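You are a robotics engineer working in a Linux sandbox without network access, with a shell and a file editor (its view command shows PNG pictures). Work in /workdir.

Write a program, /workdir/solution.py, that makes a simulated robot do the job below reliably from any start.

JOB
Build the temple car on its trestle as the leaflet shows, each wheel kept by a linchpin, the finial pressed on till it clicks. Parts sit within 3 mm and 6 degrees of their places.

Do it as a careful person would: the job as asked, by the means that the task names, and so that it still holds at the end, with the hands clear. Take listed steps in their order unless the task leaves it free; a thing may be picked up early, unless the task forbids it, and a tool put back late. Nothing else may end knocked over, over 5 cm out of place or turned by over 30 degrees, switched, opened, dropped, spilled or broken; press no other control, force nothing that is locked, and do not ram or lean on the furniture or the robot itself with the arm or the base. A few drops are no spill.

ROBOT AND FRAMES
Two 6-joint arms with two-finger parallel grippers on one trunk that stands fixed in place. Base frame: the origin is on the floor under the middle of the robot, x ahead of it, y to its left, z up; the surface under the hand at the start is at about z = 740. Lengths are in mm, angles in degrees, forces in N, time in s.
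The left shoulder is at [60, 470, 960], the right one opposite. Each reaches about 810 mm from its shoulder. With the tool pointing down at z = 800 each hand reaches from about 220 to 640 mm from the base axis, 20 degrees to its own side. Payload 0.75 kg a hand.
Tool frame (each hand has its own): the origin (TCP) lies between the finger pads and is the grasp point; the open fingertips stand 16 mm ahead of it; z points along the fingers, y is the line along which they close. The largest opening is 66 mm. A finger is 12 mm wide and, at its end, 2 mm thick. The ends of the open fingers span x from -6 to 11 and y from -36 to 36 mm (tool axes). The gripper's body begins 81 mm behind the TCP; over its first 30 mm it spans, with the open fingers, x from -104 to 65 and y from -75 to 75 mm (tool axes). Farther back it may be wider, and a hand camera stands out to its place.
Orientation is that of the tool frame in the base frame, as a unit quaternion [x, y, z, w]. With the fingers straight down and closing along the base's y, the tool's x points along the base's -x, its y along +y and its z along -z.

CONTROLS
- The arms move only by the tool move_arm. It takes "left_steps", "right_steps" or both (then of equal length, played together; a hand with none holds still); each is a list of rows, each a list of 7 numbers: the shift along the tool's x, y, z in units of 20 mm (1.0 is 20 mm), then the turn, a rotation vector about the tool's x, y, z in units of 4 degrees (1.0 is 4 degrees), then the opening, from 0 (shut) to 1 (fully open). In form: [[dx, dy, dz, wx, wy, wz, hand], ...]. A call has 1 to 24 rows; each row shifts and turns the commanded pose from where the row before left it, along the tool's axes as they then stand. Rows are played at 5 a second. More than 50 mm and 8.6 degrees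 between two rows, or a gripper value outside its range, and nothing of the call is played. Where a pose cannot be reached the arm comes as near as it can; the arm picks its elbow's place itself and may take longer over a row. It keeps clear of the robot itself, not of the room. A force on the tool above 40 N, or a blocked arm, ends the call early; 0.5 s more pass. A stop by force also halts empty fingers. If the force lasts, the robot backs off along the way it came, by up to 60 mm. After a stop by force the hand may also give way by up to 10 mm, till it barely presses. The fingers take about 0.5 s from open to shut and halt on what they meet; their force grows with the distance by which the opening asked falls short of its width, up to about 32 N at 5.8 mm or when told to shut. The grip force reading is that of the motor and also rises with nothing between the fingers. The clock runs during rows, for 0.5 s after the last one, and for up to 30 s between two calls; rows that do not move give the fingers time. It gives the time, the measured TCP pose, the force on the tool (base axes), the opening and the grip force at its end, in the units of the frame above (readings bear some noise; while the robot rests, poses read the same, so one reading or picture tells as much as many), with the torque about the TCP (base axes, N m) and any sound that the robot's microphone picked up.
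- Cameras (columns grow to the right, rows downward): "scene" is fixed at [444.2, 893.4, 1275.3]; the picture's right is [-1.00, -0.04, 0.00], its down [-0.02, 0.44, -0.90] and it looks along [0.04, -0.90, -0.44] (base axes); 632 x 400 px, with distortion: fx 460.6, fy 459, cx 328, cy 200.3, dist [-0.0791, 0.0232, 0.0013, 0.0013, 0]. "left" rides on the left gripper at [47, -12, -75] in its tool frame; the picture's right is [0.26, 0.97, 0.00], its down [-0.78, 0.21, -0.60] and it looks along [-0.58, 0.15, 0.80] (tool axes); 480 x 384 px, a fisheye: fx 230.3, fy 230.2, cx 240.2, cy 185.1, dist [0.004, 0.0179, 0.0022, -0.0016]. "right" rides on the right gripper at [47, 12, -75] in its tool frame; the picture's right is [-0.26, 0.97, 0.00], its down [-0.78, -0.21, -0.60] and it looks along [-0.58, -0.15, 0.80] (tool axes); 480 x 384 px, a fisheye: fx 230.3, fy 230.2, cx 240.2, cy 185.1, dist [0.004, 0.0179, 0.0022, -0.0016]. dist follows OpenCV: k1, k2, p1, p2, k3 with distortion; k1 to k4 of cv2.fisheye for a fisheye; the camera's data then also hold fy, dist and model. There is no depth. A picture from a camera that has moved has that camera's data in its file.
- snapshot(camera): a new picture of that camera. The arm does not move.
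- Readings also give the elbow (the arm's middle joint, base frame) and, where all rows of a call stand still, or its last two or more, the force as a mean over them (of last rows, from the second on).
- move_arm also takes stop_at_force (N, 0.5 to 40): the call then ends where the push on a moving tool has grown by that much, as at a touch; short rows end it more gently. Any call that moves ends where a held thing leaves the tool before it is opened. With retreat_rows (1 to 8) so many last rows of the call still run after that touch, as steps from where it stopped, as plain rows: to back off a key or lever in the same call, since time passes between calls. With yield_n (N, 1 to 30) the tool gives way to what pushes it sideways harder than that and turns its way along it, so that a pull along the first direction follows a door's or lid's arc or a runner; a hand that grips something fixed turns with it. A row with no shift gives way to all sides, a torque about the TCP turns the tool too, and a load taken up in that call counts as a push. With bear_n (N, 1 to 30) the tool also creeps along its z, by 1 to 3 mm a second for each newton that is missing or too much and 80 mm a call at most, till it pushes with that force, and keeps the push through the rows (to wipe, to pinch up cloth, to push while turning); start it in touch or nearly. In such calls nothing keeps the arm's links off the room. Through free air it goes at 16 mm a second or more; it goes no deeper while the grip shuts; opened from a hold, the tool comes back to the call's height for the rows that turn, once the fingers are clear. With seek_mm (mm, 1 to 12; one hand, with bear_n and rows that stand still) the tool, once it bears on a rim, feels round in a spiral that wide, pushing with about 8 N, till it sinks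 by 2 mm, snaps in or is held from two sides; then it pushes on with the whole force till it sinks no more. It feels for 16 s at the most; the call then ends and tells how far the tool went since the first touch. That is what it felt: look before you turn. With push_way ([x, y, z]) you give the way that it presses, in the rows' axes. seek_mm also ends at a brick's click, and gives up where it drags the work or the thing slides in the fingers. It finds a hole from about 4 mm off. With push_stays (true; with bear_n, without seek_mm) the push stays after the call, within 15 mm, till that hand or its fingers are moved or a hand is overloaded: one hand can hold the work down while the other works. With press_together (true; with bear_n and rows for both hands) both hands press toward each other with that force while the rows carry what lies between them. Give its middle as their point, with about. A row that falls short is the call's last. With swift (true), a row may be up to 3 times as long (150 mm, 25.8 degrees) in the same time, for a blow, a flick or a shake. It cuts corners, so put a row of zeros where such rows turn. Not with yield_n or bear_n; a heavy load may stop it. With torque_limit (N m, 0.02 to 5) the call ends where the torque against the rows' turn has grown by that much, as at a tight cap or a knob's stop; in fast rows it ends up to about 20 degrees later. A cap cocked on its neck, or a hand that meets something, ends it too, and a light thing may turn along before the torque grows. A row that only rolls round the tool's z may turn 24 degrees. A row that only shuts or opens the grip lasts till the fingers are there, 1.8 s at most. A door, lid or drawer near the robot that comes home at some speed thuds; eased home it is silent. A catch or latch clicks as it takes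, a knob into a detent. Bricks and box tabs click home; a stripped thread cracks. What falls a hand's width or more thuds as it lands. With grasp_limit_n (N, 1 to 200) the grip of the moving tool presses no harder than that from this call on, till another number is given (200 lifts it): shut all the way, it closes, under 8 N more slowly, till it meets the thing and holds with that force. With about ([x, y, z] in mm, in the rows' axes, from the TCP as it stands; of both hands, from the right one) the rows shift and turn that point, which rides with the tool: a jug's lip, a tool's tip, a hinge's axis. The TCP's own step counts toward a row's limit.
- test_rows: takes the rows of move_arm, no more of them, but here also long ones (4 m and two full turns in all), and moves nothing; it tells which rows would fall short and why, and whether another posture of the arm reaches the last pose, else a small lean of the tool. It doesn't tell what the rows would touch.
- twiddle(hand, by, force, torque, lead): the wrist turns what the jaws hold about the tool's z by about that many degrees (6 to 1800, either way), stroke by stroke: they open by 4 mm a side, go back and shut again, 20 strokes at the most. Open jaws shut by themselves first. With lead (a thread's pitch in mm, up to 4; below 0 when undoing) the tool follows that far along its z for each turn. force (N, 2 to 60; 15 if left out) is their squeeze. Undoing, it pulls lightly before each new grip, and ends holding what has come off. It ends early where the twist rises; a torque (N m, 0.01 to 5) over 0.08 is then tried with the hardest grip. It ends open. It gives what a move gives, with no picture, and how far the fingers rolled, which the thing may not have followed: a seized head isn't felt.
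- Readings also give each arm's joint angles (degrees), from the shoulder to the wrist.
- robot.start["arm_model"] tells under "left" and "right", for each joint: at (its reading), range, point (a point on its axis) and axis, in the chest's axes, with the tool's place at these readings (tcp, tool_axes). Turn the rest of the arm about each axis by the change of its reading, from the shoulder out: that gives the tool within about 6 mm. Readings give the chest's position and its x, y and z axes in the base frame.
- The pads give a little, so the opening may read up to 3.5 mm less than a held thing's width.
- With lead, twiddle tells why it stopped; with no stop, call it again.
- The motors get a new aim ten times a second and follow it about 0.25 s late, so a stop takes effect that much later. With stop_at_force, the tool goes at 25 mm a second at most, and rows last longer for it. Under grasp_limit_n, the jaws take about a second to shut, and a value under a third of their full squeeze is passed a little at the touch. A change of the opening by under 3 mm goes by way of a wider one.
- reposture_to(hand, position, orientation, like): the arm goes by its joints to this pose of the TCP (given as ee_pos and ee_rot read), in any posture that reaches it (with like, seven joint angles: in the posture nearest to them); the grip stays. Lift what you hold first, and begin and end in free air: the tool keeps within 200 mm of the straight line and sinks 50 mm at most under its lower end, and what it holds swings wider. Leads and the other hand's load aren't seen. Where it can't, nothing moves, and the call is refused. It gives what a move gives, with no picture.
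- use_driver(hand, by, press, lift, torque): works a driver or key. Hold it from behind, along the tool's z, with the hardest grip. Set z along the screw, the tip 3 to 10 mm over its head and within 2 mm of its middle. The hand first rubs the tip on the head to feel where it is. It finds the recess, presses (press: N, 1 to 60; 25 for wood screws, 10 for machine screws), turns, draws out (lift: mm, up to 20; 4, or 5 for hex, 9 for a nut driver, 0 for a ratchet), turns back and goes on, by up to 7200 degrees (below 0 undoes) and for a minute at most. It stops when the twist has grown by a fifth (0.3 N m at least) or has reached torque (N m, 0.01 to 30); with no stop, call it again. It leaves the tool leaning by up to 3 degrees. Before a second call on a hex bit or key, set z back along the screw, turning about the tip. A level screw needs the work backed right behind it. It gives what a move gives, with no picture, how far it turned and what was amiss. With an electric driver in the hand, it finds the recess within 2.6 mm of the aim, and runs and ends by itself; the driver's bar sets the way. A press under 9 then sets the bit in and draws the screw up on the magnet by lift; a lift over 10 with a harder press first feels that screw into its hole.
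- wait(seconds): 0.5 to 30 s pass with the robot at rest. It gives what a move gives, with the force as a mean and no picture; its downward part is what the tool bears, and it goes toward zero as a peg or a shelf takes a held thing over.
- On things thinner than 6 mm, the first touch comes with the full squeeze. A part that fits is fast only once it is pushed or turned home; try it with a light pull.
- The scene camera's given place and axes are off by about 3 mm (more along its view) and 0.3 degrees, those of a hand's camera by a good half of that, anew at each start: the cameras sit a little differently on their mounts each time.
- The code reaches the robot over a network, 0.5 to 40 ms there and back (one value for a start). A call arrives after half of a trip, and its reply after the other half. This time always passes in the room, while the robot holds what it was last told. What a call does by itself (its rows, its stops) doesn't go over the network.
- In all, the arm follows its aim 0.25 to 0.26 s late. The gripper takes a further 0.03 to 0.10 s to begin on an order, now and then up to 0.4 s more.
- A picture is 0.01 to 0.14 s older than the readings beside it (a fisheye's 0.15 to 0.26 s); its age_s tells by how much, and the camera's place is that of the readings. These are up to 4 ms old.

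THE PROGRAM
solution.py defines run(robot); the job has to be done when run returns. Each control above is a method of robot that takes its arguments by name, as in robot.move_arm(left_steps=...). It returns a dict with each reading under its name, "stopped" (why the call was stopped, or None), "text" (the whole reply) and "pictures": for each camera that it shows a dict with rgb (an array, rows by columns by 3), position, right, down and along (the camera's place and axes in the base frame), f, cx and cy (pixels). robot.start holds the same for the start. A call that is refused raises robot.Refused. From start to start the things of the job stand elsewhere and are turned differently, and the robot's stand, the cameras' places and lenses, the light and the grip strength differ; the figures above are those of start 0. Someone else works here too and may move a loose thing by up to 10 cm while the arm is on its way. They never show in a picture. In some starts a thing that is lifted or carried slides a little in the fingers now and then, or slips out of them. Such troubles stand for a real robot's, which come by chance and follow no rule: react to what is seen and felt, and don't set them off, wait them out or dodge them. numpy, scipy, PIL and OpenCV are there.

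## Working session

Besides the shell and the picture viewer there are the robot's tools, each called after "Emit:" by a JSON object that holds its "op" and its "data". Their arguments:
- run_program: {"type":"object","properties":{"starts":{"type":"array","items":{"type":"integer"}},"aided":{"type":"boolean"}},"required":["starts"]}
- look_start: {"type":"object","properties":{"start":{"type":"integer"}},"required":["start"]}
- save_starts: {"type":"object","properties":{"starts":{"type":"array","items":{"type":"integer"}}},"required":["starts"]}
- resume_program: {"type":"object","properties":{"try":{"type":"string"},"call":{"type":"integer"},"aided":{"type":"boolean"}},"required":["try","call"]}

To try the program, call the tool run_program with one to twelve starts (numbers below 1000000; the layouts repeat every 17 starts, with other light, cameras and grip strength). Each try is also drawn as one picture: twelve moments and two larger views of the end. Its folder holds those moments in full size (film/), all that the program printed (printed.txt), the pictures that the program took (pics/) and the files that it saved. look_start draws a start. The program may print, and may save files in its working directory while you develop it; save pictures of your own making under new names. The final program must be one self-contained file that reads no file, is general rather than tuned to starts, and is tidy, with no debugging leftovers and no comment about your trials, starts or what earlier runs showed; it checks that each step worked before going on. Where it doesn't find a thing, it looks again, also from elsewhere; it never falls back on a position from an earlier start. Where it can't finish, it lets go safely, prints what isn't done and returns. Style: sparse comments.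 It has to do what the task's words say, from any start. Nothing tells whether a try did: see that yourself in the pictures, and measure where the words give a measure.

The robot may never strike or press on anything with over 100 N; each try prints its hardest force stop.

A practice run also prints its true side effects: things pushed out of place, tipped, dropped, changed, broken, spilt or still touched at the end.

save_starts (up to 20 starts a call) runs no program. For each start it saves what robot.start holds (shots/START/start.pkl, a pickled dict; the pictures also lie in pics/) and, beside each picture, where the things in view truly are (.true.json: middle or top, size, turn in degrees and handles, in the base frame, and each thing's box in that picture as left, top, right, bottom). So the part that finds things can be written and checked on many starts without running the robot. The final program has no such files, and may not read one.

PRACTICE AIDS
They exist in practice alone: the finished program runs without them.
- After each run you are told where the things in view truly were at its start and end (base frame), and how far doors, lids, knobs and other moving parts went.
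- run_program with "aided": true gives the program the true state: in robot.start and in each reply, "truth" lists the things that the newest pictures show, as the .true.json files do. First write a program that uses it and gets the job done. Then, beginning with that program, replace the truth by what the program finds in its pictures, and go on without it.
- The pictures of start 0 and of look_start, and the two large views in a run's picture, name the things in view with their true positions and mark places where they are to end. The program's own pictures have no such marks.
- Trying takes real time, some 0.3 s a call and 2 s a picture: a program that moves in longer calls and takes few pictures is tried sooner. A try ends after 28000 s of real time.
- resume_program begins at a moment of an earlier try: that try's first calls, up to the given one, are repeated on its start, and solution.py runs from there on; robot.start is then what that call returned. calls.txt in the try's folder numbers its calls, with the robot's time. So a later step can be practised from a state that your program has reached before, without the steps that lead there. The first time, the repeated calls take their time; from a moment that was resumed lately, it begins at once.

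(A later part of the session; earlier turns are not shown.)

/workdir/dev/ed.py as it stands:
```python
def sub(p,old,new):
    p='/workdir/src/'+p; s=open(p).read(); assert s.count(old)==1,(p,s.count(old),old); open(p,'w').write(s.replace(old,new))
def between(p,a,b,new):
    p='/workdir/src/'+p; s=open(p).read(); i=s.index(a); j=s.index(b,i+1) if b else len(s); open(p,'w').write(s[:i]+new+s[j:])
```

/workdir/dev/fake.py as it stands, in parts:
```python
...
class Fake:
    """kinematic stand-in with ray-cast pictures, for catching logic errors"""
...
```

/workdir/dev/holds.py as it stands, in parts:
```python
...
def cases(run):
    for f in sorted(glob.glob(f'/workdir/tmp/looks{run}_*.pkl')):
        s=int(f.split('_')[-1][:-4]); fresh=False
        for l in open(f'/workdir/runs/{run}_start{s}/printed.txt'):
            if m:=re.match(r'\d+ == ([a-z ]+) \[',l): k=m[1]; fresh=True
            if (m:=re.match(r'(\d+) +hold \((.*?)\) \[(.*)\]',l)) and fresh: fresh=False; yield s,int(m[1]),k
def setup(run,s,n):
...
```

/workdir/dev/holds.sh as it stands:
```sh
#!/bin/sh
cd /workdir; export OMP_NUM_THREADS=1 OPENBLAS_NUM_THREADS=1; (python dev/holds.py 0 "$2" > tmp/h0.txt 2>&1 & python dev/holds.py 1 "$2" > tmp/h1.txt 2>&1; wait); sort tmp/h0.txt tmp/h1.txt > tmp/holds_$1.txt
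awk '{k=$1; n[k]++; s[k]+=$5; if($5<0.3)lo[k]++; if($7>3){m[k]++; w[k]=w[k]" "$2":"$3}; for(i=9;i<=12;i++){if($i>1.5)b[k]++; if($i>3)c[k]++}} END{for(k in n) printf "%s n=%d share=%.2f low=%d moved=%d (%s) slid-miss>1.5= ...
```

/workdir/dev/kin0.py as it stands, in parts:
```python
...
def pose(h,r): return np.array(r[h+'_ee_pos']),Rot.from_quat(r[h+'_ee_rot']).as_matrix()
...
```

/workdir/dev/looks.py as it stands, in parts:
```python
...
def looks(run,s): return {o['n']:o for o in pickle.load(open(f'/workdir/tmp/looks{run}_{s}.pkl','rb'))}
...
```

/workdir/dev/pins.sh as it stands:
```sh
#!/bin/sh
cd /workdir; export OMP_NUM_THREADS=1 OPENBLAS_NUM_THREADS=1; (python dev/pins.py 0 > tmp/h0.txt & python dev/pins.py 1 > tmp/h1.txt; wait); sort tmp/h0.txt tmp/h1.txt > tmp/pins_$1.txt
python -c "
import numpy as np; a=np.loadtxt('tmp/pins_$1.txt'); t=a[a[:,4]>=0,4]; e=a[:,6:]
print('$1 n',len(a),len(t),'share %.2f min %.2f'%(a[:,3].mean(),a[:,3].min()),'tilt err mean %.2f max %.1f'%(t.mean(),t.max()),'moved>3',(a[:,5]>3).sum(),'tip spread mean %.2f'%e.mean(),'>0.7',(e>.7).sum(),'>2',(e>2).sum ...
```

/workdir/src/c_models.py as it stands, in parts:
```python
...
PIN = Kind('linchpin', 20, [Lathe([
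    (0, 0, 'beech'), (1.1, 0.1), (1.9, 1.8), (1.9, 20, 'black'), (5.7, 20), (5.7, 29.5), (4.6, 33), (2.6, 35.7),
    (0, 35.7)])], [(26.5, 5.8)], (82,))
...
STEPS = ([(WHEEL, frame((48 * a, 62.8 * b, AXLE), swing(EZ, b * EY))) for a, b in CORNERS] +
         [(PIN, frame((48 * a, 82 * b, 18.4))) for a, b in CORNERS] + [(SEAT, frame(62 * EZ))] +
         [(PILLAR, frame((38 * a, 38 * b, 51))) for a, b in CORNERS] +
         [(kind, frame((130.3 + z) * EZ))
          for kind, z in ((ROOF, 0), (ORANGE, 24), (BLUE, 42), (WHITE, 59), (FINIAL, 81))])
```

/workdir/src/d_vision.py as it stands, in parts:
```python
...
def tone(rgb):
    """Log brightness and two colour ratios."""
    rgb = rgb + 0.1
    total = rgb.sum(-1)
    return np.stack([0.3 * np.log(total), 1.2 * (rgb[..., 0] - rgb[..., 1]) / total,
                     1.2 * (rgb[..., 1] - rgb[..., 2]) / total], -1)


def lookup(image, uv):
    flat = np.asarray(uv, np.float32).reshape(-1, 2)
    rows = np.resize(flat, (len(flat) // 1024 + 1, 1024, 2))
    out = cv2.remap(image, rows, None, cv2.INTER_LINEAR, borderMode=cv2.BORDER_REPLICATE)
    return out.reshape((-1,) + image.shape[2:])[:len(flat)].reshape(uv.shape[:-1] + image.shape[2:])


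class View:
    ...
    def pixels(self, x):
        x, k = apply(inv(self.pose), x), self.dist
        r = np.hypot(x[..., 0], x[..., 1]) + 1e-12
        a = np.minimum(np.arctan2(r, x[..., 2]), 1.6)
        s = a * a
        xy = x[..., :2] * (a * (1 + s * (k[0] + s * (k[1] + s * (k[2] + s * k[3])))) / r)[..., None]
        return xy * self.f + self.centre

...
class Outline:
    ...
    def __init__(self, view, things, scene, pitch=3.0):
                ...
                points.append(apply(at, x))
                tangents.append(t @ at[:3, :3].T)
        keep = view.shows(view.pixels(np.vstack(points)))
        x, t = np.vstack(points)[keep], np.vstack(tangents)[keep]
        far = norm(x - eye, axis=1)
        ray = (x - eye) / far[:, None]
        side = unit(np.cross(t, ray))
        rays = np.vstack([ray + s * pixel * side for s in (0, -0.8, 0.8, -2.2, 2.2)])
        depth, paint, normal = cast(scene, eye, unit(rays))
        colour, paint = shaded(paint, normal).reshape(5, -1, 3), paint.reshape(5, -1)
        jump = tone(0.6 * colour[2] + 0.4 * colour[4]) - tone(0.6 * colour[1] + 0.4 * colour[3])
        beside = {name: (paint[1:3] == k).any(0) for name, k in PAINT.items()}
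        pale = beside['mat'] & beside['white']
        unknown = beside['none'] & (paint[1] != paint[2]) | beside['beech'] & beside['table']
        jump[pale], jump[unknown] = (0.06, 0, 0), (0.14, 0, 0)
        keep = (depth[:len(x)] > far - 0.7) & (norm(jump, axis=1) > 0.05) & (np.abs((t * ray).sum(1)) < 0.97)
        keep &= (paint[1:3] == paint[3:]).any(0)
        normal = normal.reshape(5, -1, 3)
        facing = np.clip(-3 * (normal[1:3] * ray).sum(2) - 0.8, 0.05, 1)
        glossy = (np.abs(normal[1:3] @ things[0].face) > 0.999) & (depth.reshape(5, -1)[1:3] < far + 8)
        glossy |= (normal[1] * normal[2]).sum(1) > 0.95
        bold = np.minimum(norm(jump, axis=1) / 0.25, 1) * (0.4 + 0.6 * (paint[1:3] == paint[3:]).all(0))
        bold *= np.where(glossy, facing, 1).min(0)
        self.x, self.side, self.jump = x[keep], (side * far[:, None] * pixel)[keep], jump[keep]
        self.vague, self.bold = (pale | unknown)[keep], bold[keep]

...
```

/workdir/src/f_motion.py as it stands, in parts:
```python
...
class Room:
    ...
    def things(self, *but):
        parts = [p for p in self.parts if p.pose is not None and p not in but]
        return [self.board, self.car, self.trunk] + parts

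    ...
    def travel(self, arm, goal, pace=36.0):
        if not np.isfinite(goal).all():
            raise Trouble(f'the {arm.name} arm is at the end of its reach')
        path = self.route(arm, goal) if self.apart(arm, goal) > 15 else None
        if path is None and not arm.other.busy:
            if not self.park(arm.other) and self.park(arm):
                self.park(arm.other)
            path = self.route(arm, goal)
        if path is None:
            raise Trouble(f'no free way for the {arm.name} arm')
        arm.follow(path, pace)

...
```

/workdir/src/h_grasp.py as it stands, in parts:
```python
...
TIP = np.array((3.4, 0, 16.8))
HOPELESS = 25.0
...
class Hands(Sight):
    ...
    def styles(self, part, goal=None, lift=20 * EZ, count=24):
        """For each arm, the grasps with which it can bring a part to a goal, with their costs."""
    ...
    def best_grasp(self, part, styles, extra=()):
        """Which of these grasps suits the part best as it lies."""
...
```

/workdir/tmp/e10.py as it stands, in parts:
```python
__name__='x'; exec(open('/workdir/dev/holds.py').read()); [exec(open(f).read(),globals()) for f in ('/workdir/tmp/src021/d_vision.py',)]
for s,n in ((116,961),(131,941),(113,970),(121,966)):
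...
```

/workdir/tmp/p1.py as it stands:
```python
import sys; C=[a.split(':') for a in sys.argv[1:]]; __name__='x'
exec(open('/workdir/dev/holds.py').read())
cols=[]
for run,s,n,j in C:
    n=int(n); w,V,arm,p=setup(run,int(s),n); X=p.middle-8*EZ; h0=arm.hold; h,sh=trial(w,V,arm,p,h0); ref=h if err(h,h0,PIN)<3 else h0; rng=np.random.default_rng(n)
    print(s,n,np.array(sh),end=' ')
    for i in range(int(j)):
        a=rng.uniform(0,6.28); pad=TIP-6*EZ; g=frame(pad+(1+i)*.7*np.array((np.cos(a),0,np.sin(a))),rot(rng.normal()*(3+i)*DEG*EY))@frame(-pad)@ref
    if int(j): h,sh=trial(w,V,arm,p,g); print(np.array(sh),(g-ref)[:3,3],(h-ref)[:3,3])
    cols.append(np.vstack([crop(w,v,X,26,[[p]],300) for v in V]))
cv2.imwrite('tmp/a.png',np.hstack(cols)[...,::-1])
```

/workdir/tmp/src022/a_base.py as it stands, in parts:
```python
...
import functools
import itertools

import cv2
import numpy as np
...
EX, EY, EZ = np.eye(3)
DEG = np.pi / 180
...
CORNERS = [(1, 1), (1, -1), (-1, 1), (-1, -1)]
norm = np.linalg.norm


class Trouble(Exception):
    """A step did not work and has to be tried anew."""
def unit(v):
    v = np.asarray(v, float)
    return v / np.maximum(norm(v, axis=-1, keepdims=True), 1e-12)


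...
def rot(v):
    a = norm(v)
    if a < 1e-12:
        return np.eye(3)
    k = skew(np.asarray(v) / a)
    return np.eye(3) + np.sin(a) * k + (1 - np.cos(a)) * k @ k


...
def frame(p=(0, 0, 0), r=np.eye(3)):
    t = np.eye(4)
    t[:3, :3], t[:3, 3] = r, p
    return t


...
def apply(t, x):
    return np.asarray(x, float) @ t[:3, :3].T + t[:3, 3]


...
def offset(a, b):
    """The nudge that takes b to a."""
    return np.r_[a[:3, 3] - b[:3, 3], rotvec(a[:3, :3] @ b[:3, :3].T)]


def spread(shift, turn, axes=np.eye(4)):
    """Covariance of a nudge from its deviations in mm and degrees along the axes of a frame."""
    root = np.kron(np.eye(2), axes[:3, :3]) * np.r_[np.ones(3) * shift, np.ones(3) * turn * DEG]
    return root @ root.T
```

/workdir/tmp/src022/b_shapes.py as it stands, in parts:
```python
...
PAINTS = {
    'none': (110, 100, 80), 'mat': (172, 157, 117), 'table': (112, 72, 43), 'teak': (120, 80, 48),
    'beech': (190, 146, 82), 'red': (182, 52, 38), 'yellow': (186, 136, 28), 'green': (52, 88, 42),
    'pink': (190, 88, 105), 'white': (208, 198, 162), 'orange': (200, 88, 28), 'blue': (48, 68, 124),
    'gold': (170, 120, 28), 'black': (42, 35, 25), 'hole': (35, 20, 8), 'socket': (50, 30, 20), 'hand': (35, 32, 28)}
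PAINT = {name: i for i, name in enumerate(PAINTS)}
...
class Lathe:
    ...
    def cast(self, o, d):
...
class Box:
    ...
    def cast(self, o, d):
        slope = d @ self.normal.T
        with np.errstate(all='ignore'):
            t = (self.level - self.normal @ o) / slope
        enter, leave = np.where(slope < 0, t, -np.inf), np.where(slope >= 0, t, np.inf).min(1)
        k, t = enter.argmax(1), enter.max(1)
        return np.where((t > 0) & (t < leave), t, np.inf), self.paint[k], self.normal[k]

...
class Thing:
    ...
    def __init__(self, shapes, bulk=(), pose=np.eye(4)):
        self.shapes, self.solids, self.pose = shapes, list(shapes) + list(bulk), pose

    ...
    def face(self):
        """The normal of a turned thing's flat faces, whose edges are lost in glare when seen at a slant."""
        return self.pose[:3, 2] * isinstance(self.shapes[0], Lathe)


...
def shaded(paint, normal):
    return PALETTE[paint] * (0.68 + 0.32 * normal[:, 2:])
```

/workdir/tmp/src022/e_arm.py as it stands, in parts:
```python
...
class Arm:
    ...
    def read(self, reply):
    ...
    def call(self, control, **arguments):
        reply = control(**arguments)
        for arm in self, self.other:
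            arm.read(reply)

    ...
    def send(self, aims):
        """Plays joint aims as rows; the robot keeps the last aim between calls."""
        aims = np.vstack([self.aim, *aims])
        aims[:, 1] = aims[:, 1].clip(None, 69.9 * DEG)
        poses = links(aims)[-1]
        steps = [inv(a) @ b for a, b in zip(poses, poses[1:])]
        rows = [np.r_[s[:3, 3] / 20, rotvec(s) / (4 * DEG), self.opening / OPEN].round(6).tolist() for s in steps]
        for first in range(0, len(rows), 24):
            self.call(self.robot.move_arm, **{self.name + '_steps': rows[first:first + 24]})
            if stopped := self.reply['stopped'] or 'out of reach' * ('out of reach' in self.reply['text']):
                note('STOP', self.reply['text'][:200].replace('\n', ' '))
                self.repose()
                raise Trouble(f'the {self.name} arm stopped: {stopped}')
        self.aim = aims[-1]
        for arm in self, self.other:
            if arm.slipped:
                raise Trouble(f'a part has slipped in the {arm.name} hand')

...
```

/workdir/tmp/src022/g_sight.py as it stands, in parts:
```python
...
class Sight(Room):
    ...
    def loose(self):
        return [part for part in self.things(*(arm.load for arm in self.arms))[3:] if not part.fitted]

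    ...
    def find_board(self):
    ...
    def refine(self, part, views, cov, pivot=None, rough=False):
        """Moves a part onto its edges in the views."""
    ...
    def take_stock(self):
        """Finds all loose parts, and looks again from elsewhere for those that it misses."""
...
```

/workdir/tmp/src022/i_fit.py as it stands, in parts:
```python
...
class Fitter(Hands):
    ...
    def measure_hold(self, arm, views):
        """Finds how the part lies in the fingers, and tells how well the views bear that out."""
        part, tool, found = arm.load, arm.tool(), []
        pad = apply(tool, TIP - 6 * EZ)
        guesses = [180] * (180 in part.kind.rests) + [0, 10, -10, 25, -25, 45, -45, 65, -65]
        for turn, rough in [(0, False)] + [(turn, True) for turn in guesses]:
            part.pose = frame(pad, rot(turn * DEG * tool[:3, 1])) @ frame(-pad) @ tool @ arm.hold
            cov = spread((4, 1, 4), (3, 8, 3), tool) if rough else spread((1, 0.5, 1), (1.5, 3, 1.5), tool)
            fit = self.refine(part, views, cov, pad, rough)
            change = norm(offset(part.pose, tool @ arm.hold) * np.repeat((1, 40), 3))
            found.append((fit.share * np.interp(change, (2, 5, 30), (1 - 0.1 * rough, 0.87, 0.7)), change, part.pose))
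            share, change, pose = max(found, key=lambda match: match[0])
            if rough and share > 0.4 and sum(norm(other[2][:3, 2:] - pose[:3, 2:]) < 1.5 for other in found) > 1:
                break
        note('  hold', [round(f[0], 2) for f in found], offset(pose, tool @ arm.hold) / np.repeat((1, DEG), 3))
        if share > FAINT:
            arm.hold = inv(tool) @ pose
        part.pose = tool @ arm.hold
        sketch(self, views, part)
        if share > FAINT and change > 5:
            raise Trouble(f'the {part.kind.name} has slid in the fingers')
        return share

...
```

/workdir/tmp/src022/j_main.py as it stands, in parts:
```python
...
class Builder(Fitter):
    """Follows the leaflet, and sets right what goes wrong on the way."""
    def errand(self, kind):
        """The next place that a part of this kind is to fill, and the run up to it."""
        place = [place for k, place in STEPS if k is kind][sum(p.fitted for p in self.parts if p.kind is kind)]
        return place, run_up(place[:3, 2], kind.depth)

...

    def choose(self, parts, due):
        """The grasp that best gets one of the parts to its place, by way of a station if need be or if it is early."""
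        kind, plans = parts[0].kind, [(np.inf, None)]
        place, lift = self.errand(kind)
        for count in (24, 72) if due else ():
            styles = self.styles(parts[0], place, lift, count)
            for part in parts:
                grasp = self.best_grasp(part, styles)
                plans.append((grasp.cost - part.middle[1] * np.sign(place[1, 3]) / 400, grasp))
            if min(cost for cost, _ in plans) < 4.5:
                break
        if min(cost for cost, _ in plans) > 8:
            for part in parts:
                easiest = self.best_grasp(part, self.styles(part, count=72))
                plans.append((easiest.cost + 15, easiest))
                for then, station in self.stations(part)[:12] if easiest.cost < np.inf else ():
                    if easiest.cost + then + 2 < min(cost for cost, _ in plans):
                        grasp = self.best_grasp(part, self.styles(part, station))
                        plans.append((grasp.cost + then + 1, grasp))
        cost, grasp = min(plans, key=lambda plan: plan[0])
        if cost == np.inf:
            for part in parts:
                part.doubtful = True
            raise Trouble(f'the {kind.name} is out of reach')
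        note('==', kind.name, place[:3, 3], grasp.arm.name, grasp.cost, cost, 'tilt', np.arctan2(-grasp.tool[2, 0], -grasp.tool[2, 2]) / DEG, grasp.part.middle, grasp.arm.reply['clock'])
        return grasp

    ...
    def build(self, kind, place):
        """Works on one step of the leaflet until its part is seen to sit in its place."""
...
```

View /workdir/tmp/a.png

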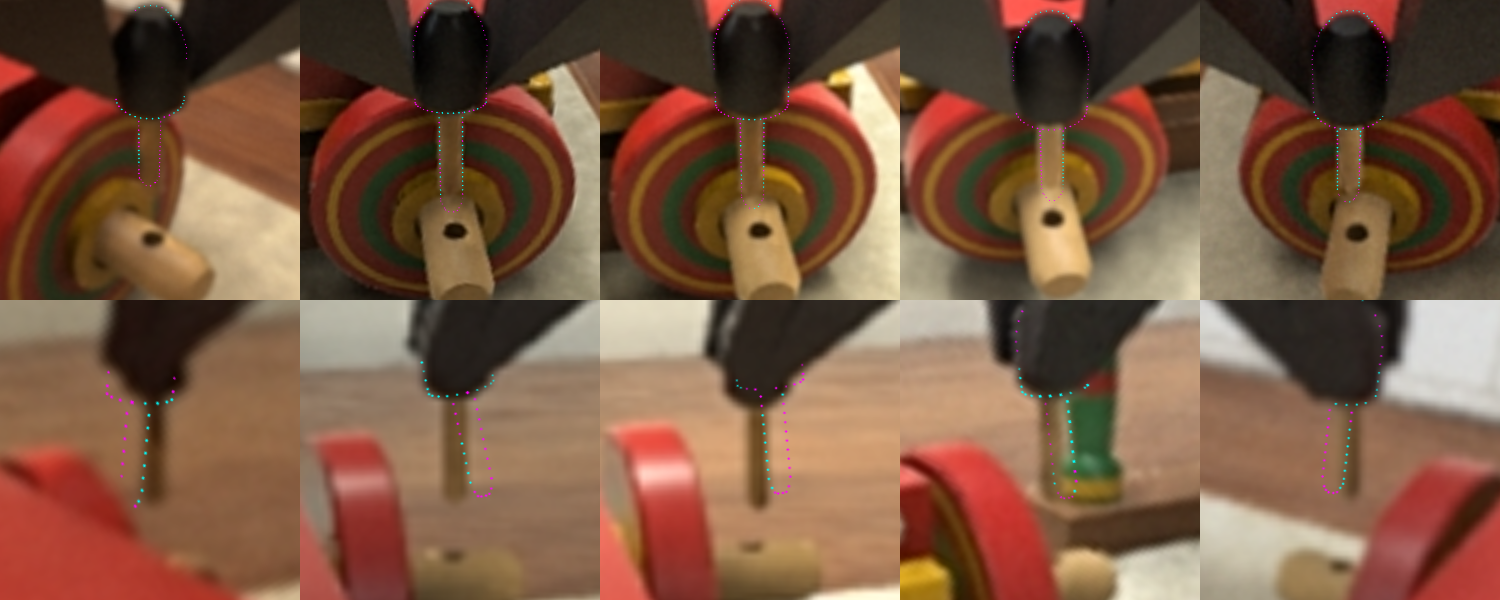

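```bash
cd /workdir && cat > tmp/p2.py <<'EOF'
import sys; __name__='x'
exec(open('/workdir/dev/holds.py').read())
D=collections.defaultdict(list); names=list(PAINT)
for run in('018','022','021'):
  for s,n,k in cases(run):
    if k!='linchpin': continue
    try: w,V,arm,p=setup(run,s,n)
    except Exception as e: continue
    if len(V)<2 or p is None or p.kind is not PIN: continue
    tool=arm.tool(); w.refine(p,V,spread((1,.5,1),(1.5,3,1.5),tool),apply(tool,TIP-6*EZ))
    for v in V:
        eye=v.pose[:3,3]; X=apply(p.pose,np.arange(3,17,3)[:,None]*EZ); sd=unit(np.cross(X[0]-eye,p.pose[:3,2])); sc=w.things()+v.hands+[w.leaflet]
        for sg in(1,-1):
            a,b=X+sg*.8*sd,X+sg*3.6*sd; _,pa,na=cast(sc,eye,unit(a-eye)); _,pb,nb=cast(sc,eye,unit(b-eye)); ca,cb=lookup(v.rgb,v.pixels(a)),lookup(v.rgb,v.pixels(b))
            for i in range(len(X)): D[v.o['cam']==arm.name,names[pb[i]]].append(np.r_[ca[i]*PAINTS['mat'],cb[i]*PAINTS['mat'],100*(tone(ca[i])-tone(cb[i])),100*(tone(shaded(pa,na)[i])-tone(shaded(pb,nb)[i]))])
  looks.cache_clear()
np.set_printoptions(precision=0)
for k in sorted(D):
    a=np.array(D[k])
    if len(a)>12: m=np.median(a,0); print(k,len(a),'shank',m[:3],'bg',m[3:6],'jump',m[6:9],'+-',a[:,6:9].std(0),'model',m[9:])
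EOF
python tmp/p2.py
```

```text
(False, 'green') 70 shank [103.  78.  44.] bg [55. 67. 35.] jump [ 6. 17. -3.] +- [6. 6. 4.] model [20. 25. -6.]
(False, 'mat') 326 shank [93. 67. 38.] bg [173. 158. 120.] jump [-22.   8.   8.] +- [9. 3. 3.] model [-13.   7.   9.]
(False, 'none') 404 shank [94. 68. 39.] bg [159. 124.  87.] jump [-17.   4.   7.] +- [10.  4.  2.] model [ 5.  6. 11.]
(False, 'pink') 13 shank [100.  65.  39.] bg [122.  49.  54.] jump [ -2. -14.  15.] +- [12.  6.  5.] model [  2. -15.  22.]
(False, 'table') 158 shank [93. 64. 34.] bg [132.  93.  59.] jump [-10.   1.   5.] +- [8. 3. 2.] model [ 6. -6.  3.]
(False, 'teak') 72 shank [82. 58. 32.] bg [80. 57. 33.] jump [0. 0. 3.] +- [10.  4.  3.] model [13. -4.  3.]
(True, 'black') 24 shank [33. 29. 20.] bg [32. 23. 16.] jump [ 4. -2. -2.] +- [12.  4.  3.] model [0. 0. 0.]
(True, 'green') 216 shank [105.  74.  37.] bg [35. 34. 15.] jump [21. 12. -3.] +- [ 7. 12.  4.] model [20. 25. -6.]
(True, 'red') 396 shank [97. 67. 33.] bg [61. 27. 12.] jump [ 16. -16.   1.] +- [10. 10.  6.] model [ 12. -34.   8.]
(True, 'yellow') 405 shank [110.  78.  40.] bg [92. 61.  9.] jump [  9.  -4. -17.] +- [6. 5. 6.] model [  5.  -3. -20.]
```

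```bash
cd /workdir && python - <<'EOF'
exec(open('dev/ed.py').read())
between('d_vision.py','''        depth, paint, normal = cast(scene, eye, unit(rays))''','''        glossy |= ''','''        depth, paint, normal = (a.reshape(5, len(x), *a.shape[1:]) for a in cast(scene, eye, unit(rays)))
        # The shank of an upright linchpin is in shade, and darker than any ground.
        ground = np.isin(paint, (PAINT['none'], PAINT['table']))
        paint[ground & (paint == PAINT['shank']).any(0) & (things[0].face[2] > 0.5)] = PAINT['mat']
        colour = shaded(paint, normal)
        jump = tone(0.6 * colour[2] + 0.4 * colour[4]) - tone(0.6 * colour[1] + 0.4 * colour[3])
        pale = (np.sort(paint[1:3], 0).T == (PAINT['mat'], PAINT['white'])).all(1)
        unknown = (paint[1:3] == PAINT['none']).any(0) & (paint[1] != paint[2])
        jump[pale], jump[unknown] = (0.06, 0, 0), (0.14, 0, 0)
        keep = (depth[0] > far - 0.7) & (norm(jump, axis=1) > 0.05) & (np.abs((t * ray).sum(1)) < 0.97)
        keep &= (paint[1:3] == paint[3:]).any(0)
        facing = np.clip(-3 * (normal[1:3] * ray).sum(2) - 0.8, 0.05, 1)
        glossy = (np.abs(normal[1:3] @ things[0].face) > 0.999) & (depth[1:3] < far + 8)
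''')
sub('b_shapes.py','normal[:, 2:])\n','normal[..., 2:])\n')
sub('b_shapes.py',"'hand': (35, 32, 28)}","'hand': (35, 32, 28),\n    'shank': (158, 112, 62)}")
sub('c_models.py',"(0, 0, 'beech'), (1.1, 0.1)","(0, 0, 'shank'), (1.1, 0.1)")
EOF
dev/pins.sh C; awk '{c=0; for(i=7;i<=12;i++) if($i>1.5)c++; if(c>=2) print}' tmp/pins_C.txt | head -30; cat src/dd_find.py | head -50
```

```text
C n 106 62 share 0.53 min 0.28 tilt err mean 0.77 max 2.0 moved>3 0 tip spread mean 0.38 >0.7 77 >2 8 of 636
018 58 328 0.35 0.7 1.1 0.3 0.8 1.7 2.4 1.0 1.9
021 116 278 0.30 -1.0 3.0 2.2 2.2 1.4 2.1 2.1 0.9
021 121 311 0.43 -1.0 1.2 0.5 0.8 1.3 1.4 2.6 2.8
class Evidence:
    """How much better each paint explains the pixels of a view than what is known to be there."""

    def __init__(self, view):
        self.view = view
        seen = tone(cv2.resize(view.rgb, view.size // 2, interpolation=cv2.INTER_AREA)) / 0.035
        light, glare = np.mgrid[0.35:1.2:9j, 0:0.72:7j].reshape(2, -1, 1)
        looks = tone(np.minimum(np.hypot(PALETTE[:, None] * light, glare * (1, 1.05, 1.2)), view.ceiling)) / 0.035
        odd = (4 * (light - 0.85) ** 2 + 3 * glare ** 2).ravel()
        cost = np.array([(cdist(seen.reshape(-1, 3), look, 'sqeuclidean') / 2 + odd).min(1) for look in looks])
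        ring = np.uint8(np.rint(np.hypot(*np.mgrid[-4:5, -4:5])) == 4)
        pit = np.clip(1.5 * (cv2.erode(seen[..., 0], ring) - seen[..., 0] - 1), 0, 4).ravel()
        pale, dark = [PAINT['mat'], PAINT['white']], PALETTE.max(1) < 0.3
        cost[pale], cost[dark] = np.maximum(cost[pale].min(0), pit), np.minimum(cost[dark].min(0), 5 - 1.2 * pit)
        cost[PAINT['none']] = cost[[PAINT[name] for name in ('white', 'black', 'table')]].min(0, initial=1.5)
        self.cost = np.minimum(cost, 5).astype(np.float32).reshape((-1,) + seen.shape[:2])
        v, u = np.indices(seen.shape[:2]) * 2 + 0.5
        self.rays = view.rays(np.dstack([u, v]))
        self.known, self.depth = np.full(u.shape, 4, np.float32), np.full(u.shape, 1e4, np.float32)

    def explain(self, things):
        far, paint = (a.reshape(self.depth.shape) for a in cast(things, self.view.pose[:3, 3], self.rays)[:2])
        paint[far > np.where(self.depth < 1e4, self.depth, np.inf)] = -1
        self.depth = np.minimum(self.depth, far).astype(np.float32)
        for p in np.unique(paint[paint >= 0]):
            near = cv2.dilate(np.uint8(paint == p), None) > 0
            self.known[near] = np.minimum(self.known[near], self.cost[p][near])
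        return self

    def odds(self, x, paints):
        """The odds for the paints at the points x, and whether the view shows these points."""
        uv = self.view.pixels(x)
        half = (uv - 0.5) / 2
        shown = self.view.shows(uv) & (lookup(self.depth, half) > norm(x - self.view.pose[:3, 3], axis=-1) - 6)
        odds = np.zeros(shown.shape)
        for p in np.unique(paints):
            odds[..., paints == p] = lookup(np.clip(self.known - self.cost[p], -2, 2) / 2, half[..., paints == p, :])
        return odds * shown, shown

    def rate(self, kind, poses, count=None):
        """Summed odds and visible area of a part in each of the poses."""
        turn = poses[:, :3, :3].swapaxes(1, 2)
        x = kind.skin[:count] @ turn + poses[:, None, :3, 3]
        to = self.view.pose[:3, 3] - x
        area = np.maximum((kind.normals[:count] @ turn * to).sum(2), 0) * 250 / np.maximum((to * to).sum(2), 150 ** 2)
        odds, shown = self.odds(x, kind.paints[:count])
        area *= kind.weights[:count]
        return 4 * np.array([(area * odds).mean(1), (area * shown).mean(1)])
```

```bash
cd /workdir && for c in "140, 100, 55" "175, 126, 68"; do sed -i "s/'shank': ([0-9, ]*)/'shank': ($c)/" src/b_shapes.py; dev/pins.sh D; done; sed -i "s/'shank': ([0-9, ]*)/'shank': (158, 112, 62)/" src/b_shapes.py; python tmp/p1.py 021:116:278:0 018:58:328:0 021:121:311:0 021:121:311:5 018:49:443:0
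```

```text
D n 106 62 share 0.52 min 0.25 tilt err mean 0.76 max 1.9 moved>3 1 tip spread mean 0.38 >0.7 71 >2 6 of 636
D n 106 62 share 0.54 min 0.30 tilt err mean 0.81 max 2.4 moved>3 0 tip spread mean 0.39 >0.7 74 >2 7 of 636
116 278 [0.28 0.27 0.29 0.28 0.22 0.3  0.13 0.14 0.1  0.12] 58 328 [0.35 0.33 0.27 0.33 0.13 0.31 0.22 0.14 0.09 0.13] 121 311 [0.43 0.38] 121 311 [0.43 0.38] [0.16 0.36 0.27 0.36 0.28 0.36 0.2  0.19 0.2  0.11] [4.37 0.   1.92] [-2.39 -0.59  0.74]
49 443 [0.4  0.38 0.36 0.36 0.21 0.18 0.13 0.15 0.14 0.11] 
```

View /workdir/tmp/a.png

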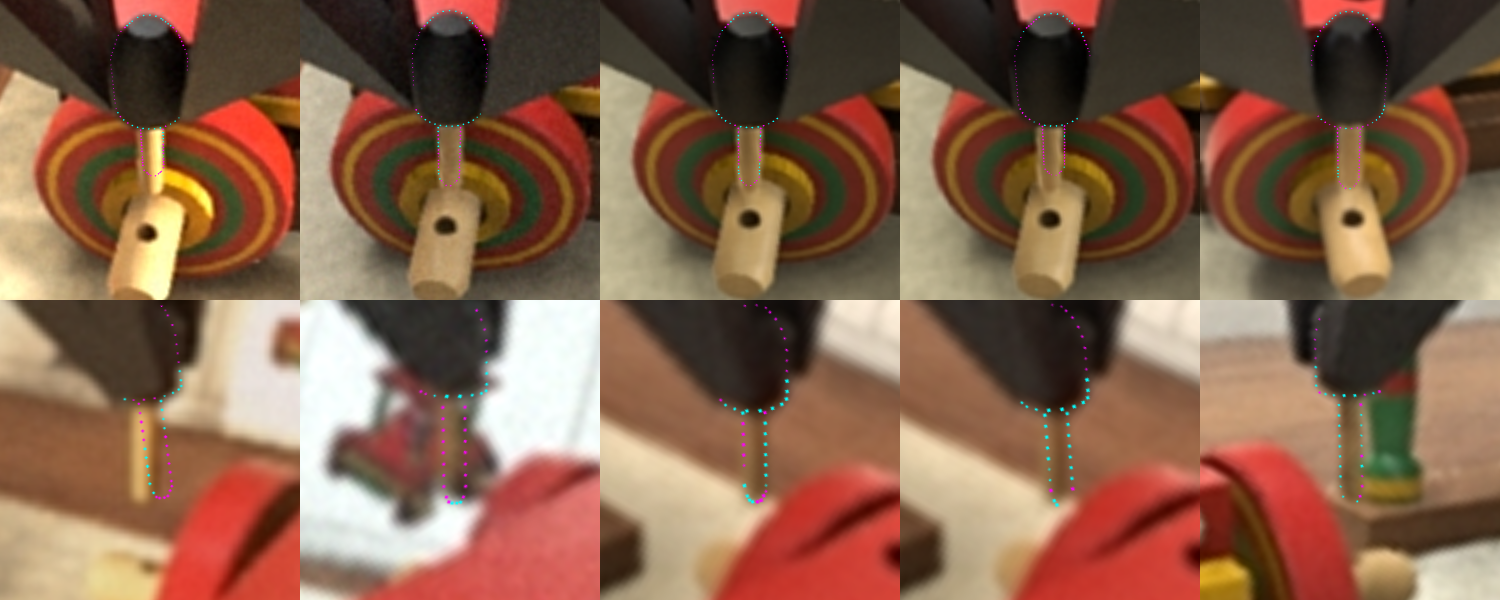

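```bash
cd /workdir && python - <<'EOF'
exec(open('dev/ed.py').read())
between('d_vision.py','''        # The shank of an upright''','''        colour = shaded''','''        if things[0].in_shade:  # Shaded beech is darker than any ground.
            wood = paint == PAINT['beech']
            paint[wood.any(0) & np.isin(paint, (PAINT['none'], PAINT['table']))] = PAINT['mat']
            paint[wood & (depth < far + 4)] = PAINT['teak']
''')
sub('b_shapes.py',"'hand': (35, 32, 28),\n    'shank': (158, 112, 62)}","'hand': (35, 32, 28)}")
sub('b_shapes.py',"self.shapes, self.solids, self.pose = shapes, list(shapes) + list(bulk), pose","self.shapes, self.solids, self.pose, self.in_shade = shapes, list(shapes) + list(bulk), pose, False")
sub('c_models.py',"(0, 0, 'shank'), (1.1, 0.1)","(0, 0, 'beech'), (1.1, 0.1)")
between('i_fit.py','''        guesses = [180] *''','''            share, change, pose = max''','''
        def match(turn, rough, in_shade):
            part.pose = frame(pad, rot(turn * DEG * tool[:3, 1])) @ frame(-pad) @ tool @ arm.hold
            cov = spread((4, 1, 4), (3, 8, 3), tool) if rough else spread((1, 0.5, 1), (1.5, 3, 1.5), tool)
            part.in_shade = in_shade
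            fit = self.refine(part, views, cov, pad, rough)
            part.in_shade, change = False, norm(offset(part.pose, tool @ arm.hold) * np.repeat((1, 40), 3))
            return fit.share * np.interp(change, (2, 5, 30), (1 - 0.1 * rough, 0.87, 0.7)), change, part.pose

        guesses = [180] * (180 in part.kind.rests) + [0, 10, -10, 25, -25, 45, -45, 65, -65]
        for turn, rough in [(0, False)] + [(turn, True) for turn in guesses]:
            found.append(max((match(turn, rough, in_shade) for in_shade in {False, part.kind is PIN}), key=first))
''')
sub('i_fit.py','key=lambda match: match[0]','key=first')
sub('a_base.py','norm = np.linalg.norm\n','norm, first = np.linalg.norm, operator.itemgetter(0)\n')
sub('a_base.py','import itertools\n','import itertools\nimport operator\n')
sub('e_arm.py','''        for first in range(0, len(rows), 24):
            self.call(self.robot.move_arm, **{self.name + '_steps': rows[first:first + 24]})''','''        for k in range(0, len(rows), 24):
            self.call(self.robot.move_arm, **{self.name + '_steps': rows[k:k + 24]})''')
EOF
sed -i -E 's/key=lambda (match|plan|station): (match|plan|station)\[0\]/key=first/' src/*.py; grep -n 'first' src/*.py | grep -v -e 'key=first' | cut -c1-140;  dev/pins.sh E; awk '{c=0; for(i=7;i<=12;i++) if($i>1.5)c++; if(c>=2) print}' tmp/pins_E.txt | head -30
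```

```text
src/a_base.py:18:norm, first = np.linalg.norm, operator.itemgetter(0)
src/b_shapes.py:144:    """Distance, paint and surface normal of the first thing on each ray."""
src/dd_find.py:60:    """Spots on a grid of the ground over which the views show the paints of a part, the best first."""
src/f_motion.py:92:        """Postures from which the arm's camera sees the spot, the best first."""
src/j_main.py:12:        """The loose parts that lie where the next part of a kind has to pass, the nearest first."""
E n 106 62 share 0.55 min 0.34 tilt err mean 0.89 max 2.6 moved>3 0 tip spread mean 0.59 >0.7 125 >2 26 of 636
018 38 477 0.46 0.4 1.1 0.1 0.3 1.1 3.2 0.4 3.4
018 43 262 0.54 1.8 1.4 0.6 0.1 0.5 4.5 7.7 20.5
018 46 395 0.52 1.5 1.3 0.1 0.2 4.3 0.1 2.1 0.3
018 47 327 0.52 0.5 0.7 0.1 0.2 0.9 4.8 2.5 0.5
018 47 528 0.43 1.0 0.6 0.9 0.3 0.2 4.5 0.8 4.1
018 49 443 0.38 0.0 0.8 2.8 1.0 3.1 0.3 3.7 3.0
021 120 271 0.37 -1.0 0.5 0.4 1.6 1.7 1.8 1.8 1.7
021 121 311 0.46 -1.0 0.7 1.1 1.7 1.2 1.5 1.4 10.9
021 131 286 0.34 -1.0 1.1 0.4 0.9 1.8 1.8 1.2 1.6
021 131 384 0.45 -1.0 0.6 0.6 1.1 0.9 2.3 1.3 2.6
022 109 574 0.35 1.2 1.8 2.0 2.6 0.1 1.9 2.7 3.5
```

```bash
cd /workdir && python - <<'EOF'
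exec(open('dev/ed.py').read())
between('d_vision.py','''        if things[0].in_shade:''','''        colour = shaded''','''        if things[0].backdrop:
            ground = np.isin(paint, (PAINT['none'], PAINT['table']))
            paint[ground & (paint == PAINT['shank']).any(0)] = PAINT[things[0].backdrop]
''')
sub('b_shapes.py',"'hand': (35, 32, 28)}","'hand': (35, 32, 28),\n    'shank': (158, 112, 62)}")
sub('c_models.py',"(0, 0, 'beech'), (1.1, 0.1)","(0, 0, 'shank'), (1.1, 0.1)")
sub('b_shapes.py',"self.in_shade = shapes, list(shapes) + list(bulk), pose, False","self.backdrop = shapes, list(shapes) + list(bulk), pose, None")
sub('i_fit.py','def match(turn, rough, in_shade)','def match(turn, rough, backdrop)')
sub('i_fit.py','part.in_shade = in_shade','part.backdrop = backdrop')
sub('i_fit.py','part.in_shade, change = False,','part.backdrop, change = None,')
sub('i_fit.py','(match(turn, rough, in_shade) for in_shade in {False, part.kind is PIN})','(match(turn, rough, backdrop) for backdrop in backdrops)')
sub('i_fit.py','''        guesses = [180] *''','''        # As the light falls, a linchpin's shank is darker or brighter than the table behind it.
        backdrops = ['mat', 'socket'] if part.kind is PIN else [None]
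        guesses = [180] *''')
EOF
dev/pins.sh F; awk '{c=0; for(i=7;i<=12;i++) if($i>1.5)c++; if(c>=2) print}' tmp/pins_F.txt | head -30; grep ' 116 ' tmp/pins_F.txt
```

```text
F n 106 62 share 0.54 min 0.28 tilt err mean 0.77 max 2.0 moved>3 0 tip spread mean 0.40 >0.7 76 >2 8 of 636
018 49 443 0.40 0.1 0.7 2.8 1.0 0.3 0.3 0.3 3.1
018 58 328 0.35 0.7 1.1 0.3 0.8 2.3 2.3 3.2 1.9
021 121 311 0.43 -1.0 1.2 0.5 0.8 1.3 1.4 2.6 11.3
021 116 278 0.53 -1.0 1.7 0.2 0.1 0.9 0.2 0.2 0.7
021 116 323 0.48 -1.0 1.7 0.5 0.5 1.7 0.2 0.2 0.3
021 116 373 0.42 -1.0 1.1 0.2 0.9 0.3 0.3 0.3 0.4
021 116 422 0.39 -1.0 0.8 0.2 0.7 0.5 0.2 0.6 1.2
022 116 566 0.47 0.9 1.1 0.8 1.2 0.3 0.6 0.2 0.2
022 116 613 0.40 1.2 1.1 0.2 0.5 0.2 0.2 0.2 0.2
```

```bash
cd /workdir && time dev/holds.sh G wheel,lotus,pillar,roof,orange,blue,white,finial
```

```text
wheel n=45 share=0.55 low=2 moved=0 () slid-miss>1.5=14 >3=7
pilla n=44 share=0.58 low=0 moved=0 () slid-miss>1.5=0 >3=0
finia n=11 share=0.64 low=0 moved=0 () slid-miss>1.5=3 >3=1
white n=11 share=0.80 low=0 moved=0 () slid-miss>1.5=0 >3=0
lotus n=14 share=0.42 low=2 moved=0 () slid-miss>1.5=8 >3=1
roof n=11 share=0.55 low=0 moved=0 () slid-miss>1.5=0 >3=0
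orang n=11 share=0.66 low=1 moved=0 () slid-miss>1.5=7 >3=3
blue n=12 share=0.76 low=0 moved=1 ( 133:839) slid-miss>1.5=1 >3=0
real	2m43.054s
user	4m52.180s
sys	0m1.070s
```

```bash
cd /workdir && python - <<'EOF'
exec(open('dev/ed.py').read())
sub('j_main.py','''    def choose(self, parts, due):
''','''    def plan(self, parts, due):
''')
between('j_main.py','''        cost, grasp = min(plans, key=first)''','''        if cost == np.inf:''','''        return min(plans, key=first)

    def hemming(self, part):
        """The nearest loose parts, if a hand could get at this one without them."""
        parts = self.parts
        others = sorted(self.loose(), key=lambda other: norm(other.middle - part.middle))[1:]
        for count in 1, 2, 3:
            self.parts = [p for p in parts if p not in others[:count]]
            cost, self.parts = self.best_grasp(part, self.styles(part, count=72)).cost, parts
            if cost < HOPELESS:
                return others[:count]
        return []

    def choose(self, parts, due):
        """The best grasp of one of the parts, or else of a neighbour that has to go first."""
        cost, grasp = self.plan(parts, due)
        for other in self.hemming(parts[0])[::-1] if cost > 2 * HOPELESS else ():
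            cost, grasp = min((cost, grasp), self.plan([other], False), key=first)
            if cost < HOPELESS:
                break
''')
sub('f_motion.py','''        if path is None:
            raise Trouble(f'no free way''','''        if path is None:
            arm.astray = bool(arm.load)
            raise Trouble(f'no free way''')
EOF
cat > tmp/c5.py <<'EOF'
# c5.py N KIND x y steps: Fake with one part moved
exec(open('/workdir/dev/fake.py').read())
sketch=lambda *a:None
_n=note
def note(*a):
    if not str(a[0]).startswith(('  ','errors','found','before','gripped','leaflet')): _n(*a)
F=Fake(int(sys.argv[1])); K=eval(sys.argv[2]); [p for p in F.w.parts if p.kind is K][0].pose=frame((float(sys.argv[3]),float(sys.argv[4]),0))
b=Builder(F); b.find_board(); b.take_stock()
for st in STEPS[:int(sys.argv[5])]: print(b.build(*st))
EOF
export OMP_NUM_THREADS=1 OPENBLAS_NUM_THREADS=1; timeout 550 python tmp/c5.py 30 ORANGE 78 -100 2 > tmp/o1.txt 2>&1 & timeout 550 python tmp/c5.py 30 ORANGE 45 -78 2 > tmp/o2.txt 2>&1; wait; head -40 tmp/o1.txt | cut -c1-150; echo; head -30 tmp/o2.txt | cut -c1-150
```

```text
Traceback (most recent call last):
  File "/workdir/tmp/c5.py", line 9, in <module>
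    for st in STEPS[:int(sys.argv[5])]: print(b.build(*st))
                                              ~~~~~~~^^^^^
  File "/workdir/src/j_main.py", line 198, in build
    self.pick(self.choose(parts, parts[0].kind is kind))
              ~~~~~~~~~~~^^^^^^^^^^^^^^^^^^^^^^^^^^^^^^
  File "/workdir/src/j_main.py", line 92, in choose
    note('==', kind.name, place[:3, 3], grasp.arm.name, grasp.cost, cost, 'tilt', np.arctan2(-grasp.tool[2, 0], -grasp.tool[2, 2]) / DEG, grasp.part.m
               ^^^^
NameError: name 'kind' is not defined. Did you mean: 'Kind'?

Traceback (most recent call last):
  File "/workdir/tmp/c5.py", line 9, in <module>
    for st in STEPS[:int(sys.argv[5])]: print(b.build(*st))
                                              ~~~~~~~^^^^^
  File "/workdir/src/j_main.py", line 198, in build
    self.pick(self.choose(parts, parts[0].kind is kind))
              ~~~~~~~~~~~^^^^^^^^^^^^^^^^^^^^^^^^^^^^^^
  File "/workdir/src/j_main.py", line 92, in choose
    note('==', kind.name, place[:3, 3], grasp.arm.name, grasp.cost, cost, 'tilt', np.arctan2(-grasp.tool[2, 0], -grasp.tool[2, 2]) / DEG, grasp.part.m
               ^^^^
NameError: name 'kind' is not defined. Did you mean: 'Kind'?
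```

```bash
cd /workdir && python - <<'EOF'
exec(open('dev/ed.py').read())
sub('j_main.py',"raise Trouble(f'the {kind.name} is out of reach')","raise Trouble(f'the {parts[0].kind.name} is out of reach')")
sub('j_main.py',"note('==', kind.name, place[:3, 3],","note('==', grasp.part.kind.name, self.errand(grasp.part.kind)[0][:3, 3],")
EOF
python -m pyflakes --version 2>&1 | head -1; export OMP_NUM_THREADS=1 OPENBLAS_NUM_THREADS=1; timeout 550 python tmp/c5.py 30 ORANGE 78 -100 2 > tmp/o1.txt 2>&1 & timeout 550 python tmp/c5.py 30 ORANGE 45 -78 2 > tmp/o2.txt 2>&1; wait; head -30 tmp/o1.txt | cut -c1-150; echo; head -20 tmp/o2.txt | cut -c1-150
```

```text
python3.13: No module named pyflakes
66 == wheel [48.0 62.8 31.8] left 1.58 1.02 tilt 72.00 [-181.4 226.2 28.3] 110.90
119 placed wheel [0.0 -0.0 -0.1 -0.0 0.0 0.1] 1.00
True
119 == pillar [38.0 38.0 51.0] right 2.26 6.96 tilt 60.00 [55.0 -155.0 48.0] 168.10
133 set down 4.97 [-205.0 -300.0 8.9] [1.0 0.0 0.0]
   FAKE: released pillar [-159.85 -299.82    7.93] gap -1.0
158 placed pillar [0.2 0.3 0.1 0.0 0.1 -0.0] 0.97
158 == orange dome [0.0 0.0 154.3] right 22.20 37.20 tilt 28.00 [78.0 -100.0 9.0] 215.00
175 set down 6.42 [-85.0 -345.0 0.0] [0.0 0.0 1.0]
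   FAKE: released orange dome [ -85.36 -345.02    7.83] gap -1.3
199 placed orange dome [-0.3 0.1 0.2 -0.0 0.0 -0.0] 0.96
199 == wheel [48.0 -62.8 31.8] right 2.20 1.66 tilt -60.00 [-125.1 -214.7 28.7] 260.30
250 placed wheel [-0.0 -0.0 -0.0 -0.1 0.0 -0.0] 0.98
True

70 == wheel [48.0 62.8 31.8] left 1.59 1.02 tilt 72.00 [-181.4 226.2 28.3] 120.10
123 placed wheel [0.0 0.0 -0.1 0.1 0.0 0.0] 1.00
True
123 == pillar [38.0 38.0 51.0] right 2.26 6.96 tilt 60.00 [55.0 -155.0 48.0] 177.30
137 set down 4.97 [-205.0 -300.0 8.9] [1.0 0.0 0.0]
   FAKE: released pillar [-159.9  -299.83    7.93] gap -1.0
162 placed pillar [0.2 0.2 0.1 -0.0 0.0 -0.0] 0.98
162 == orange dome [0.0 0.0 154.3] right 5.87 9.90 tilt 36.00 [44.4 -78.2 9.0] 224.20
183 set down 6.12 [-10.0 -345.0 0.0] [0.0 0.0 1.0]
   FAKE: released orange dome [ -10.23 -344.93    8.14] gap -1.1
207 placed orange dome [-0.2 0.2 0.2 -0.0 0.0 -0.0] 0.98
207 == wheel [48.0 -62.8 31.8] right 2.20 1.66 tilt -60.00 [-125.1 -214.7 28.7] 273.30
259 placed wheel [-0.0 -0.0 -0.1 -0.1 -0.0 0.0] 0.98
True
```

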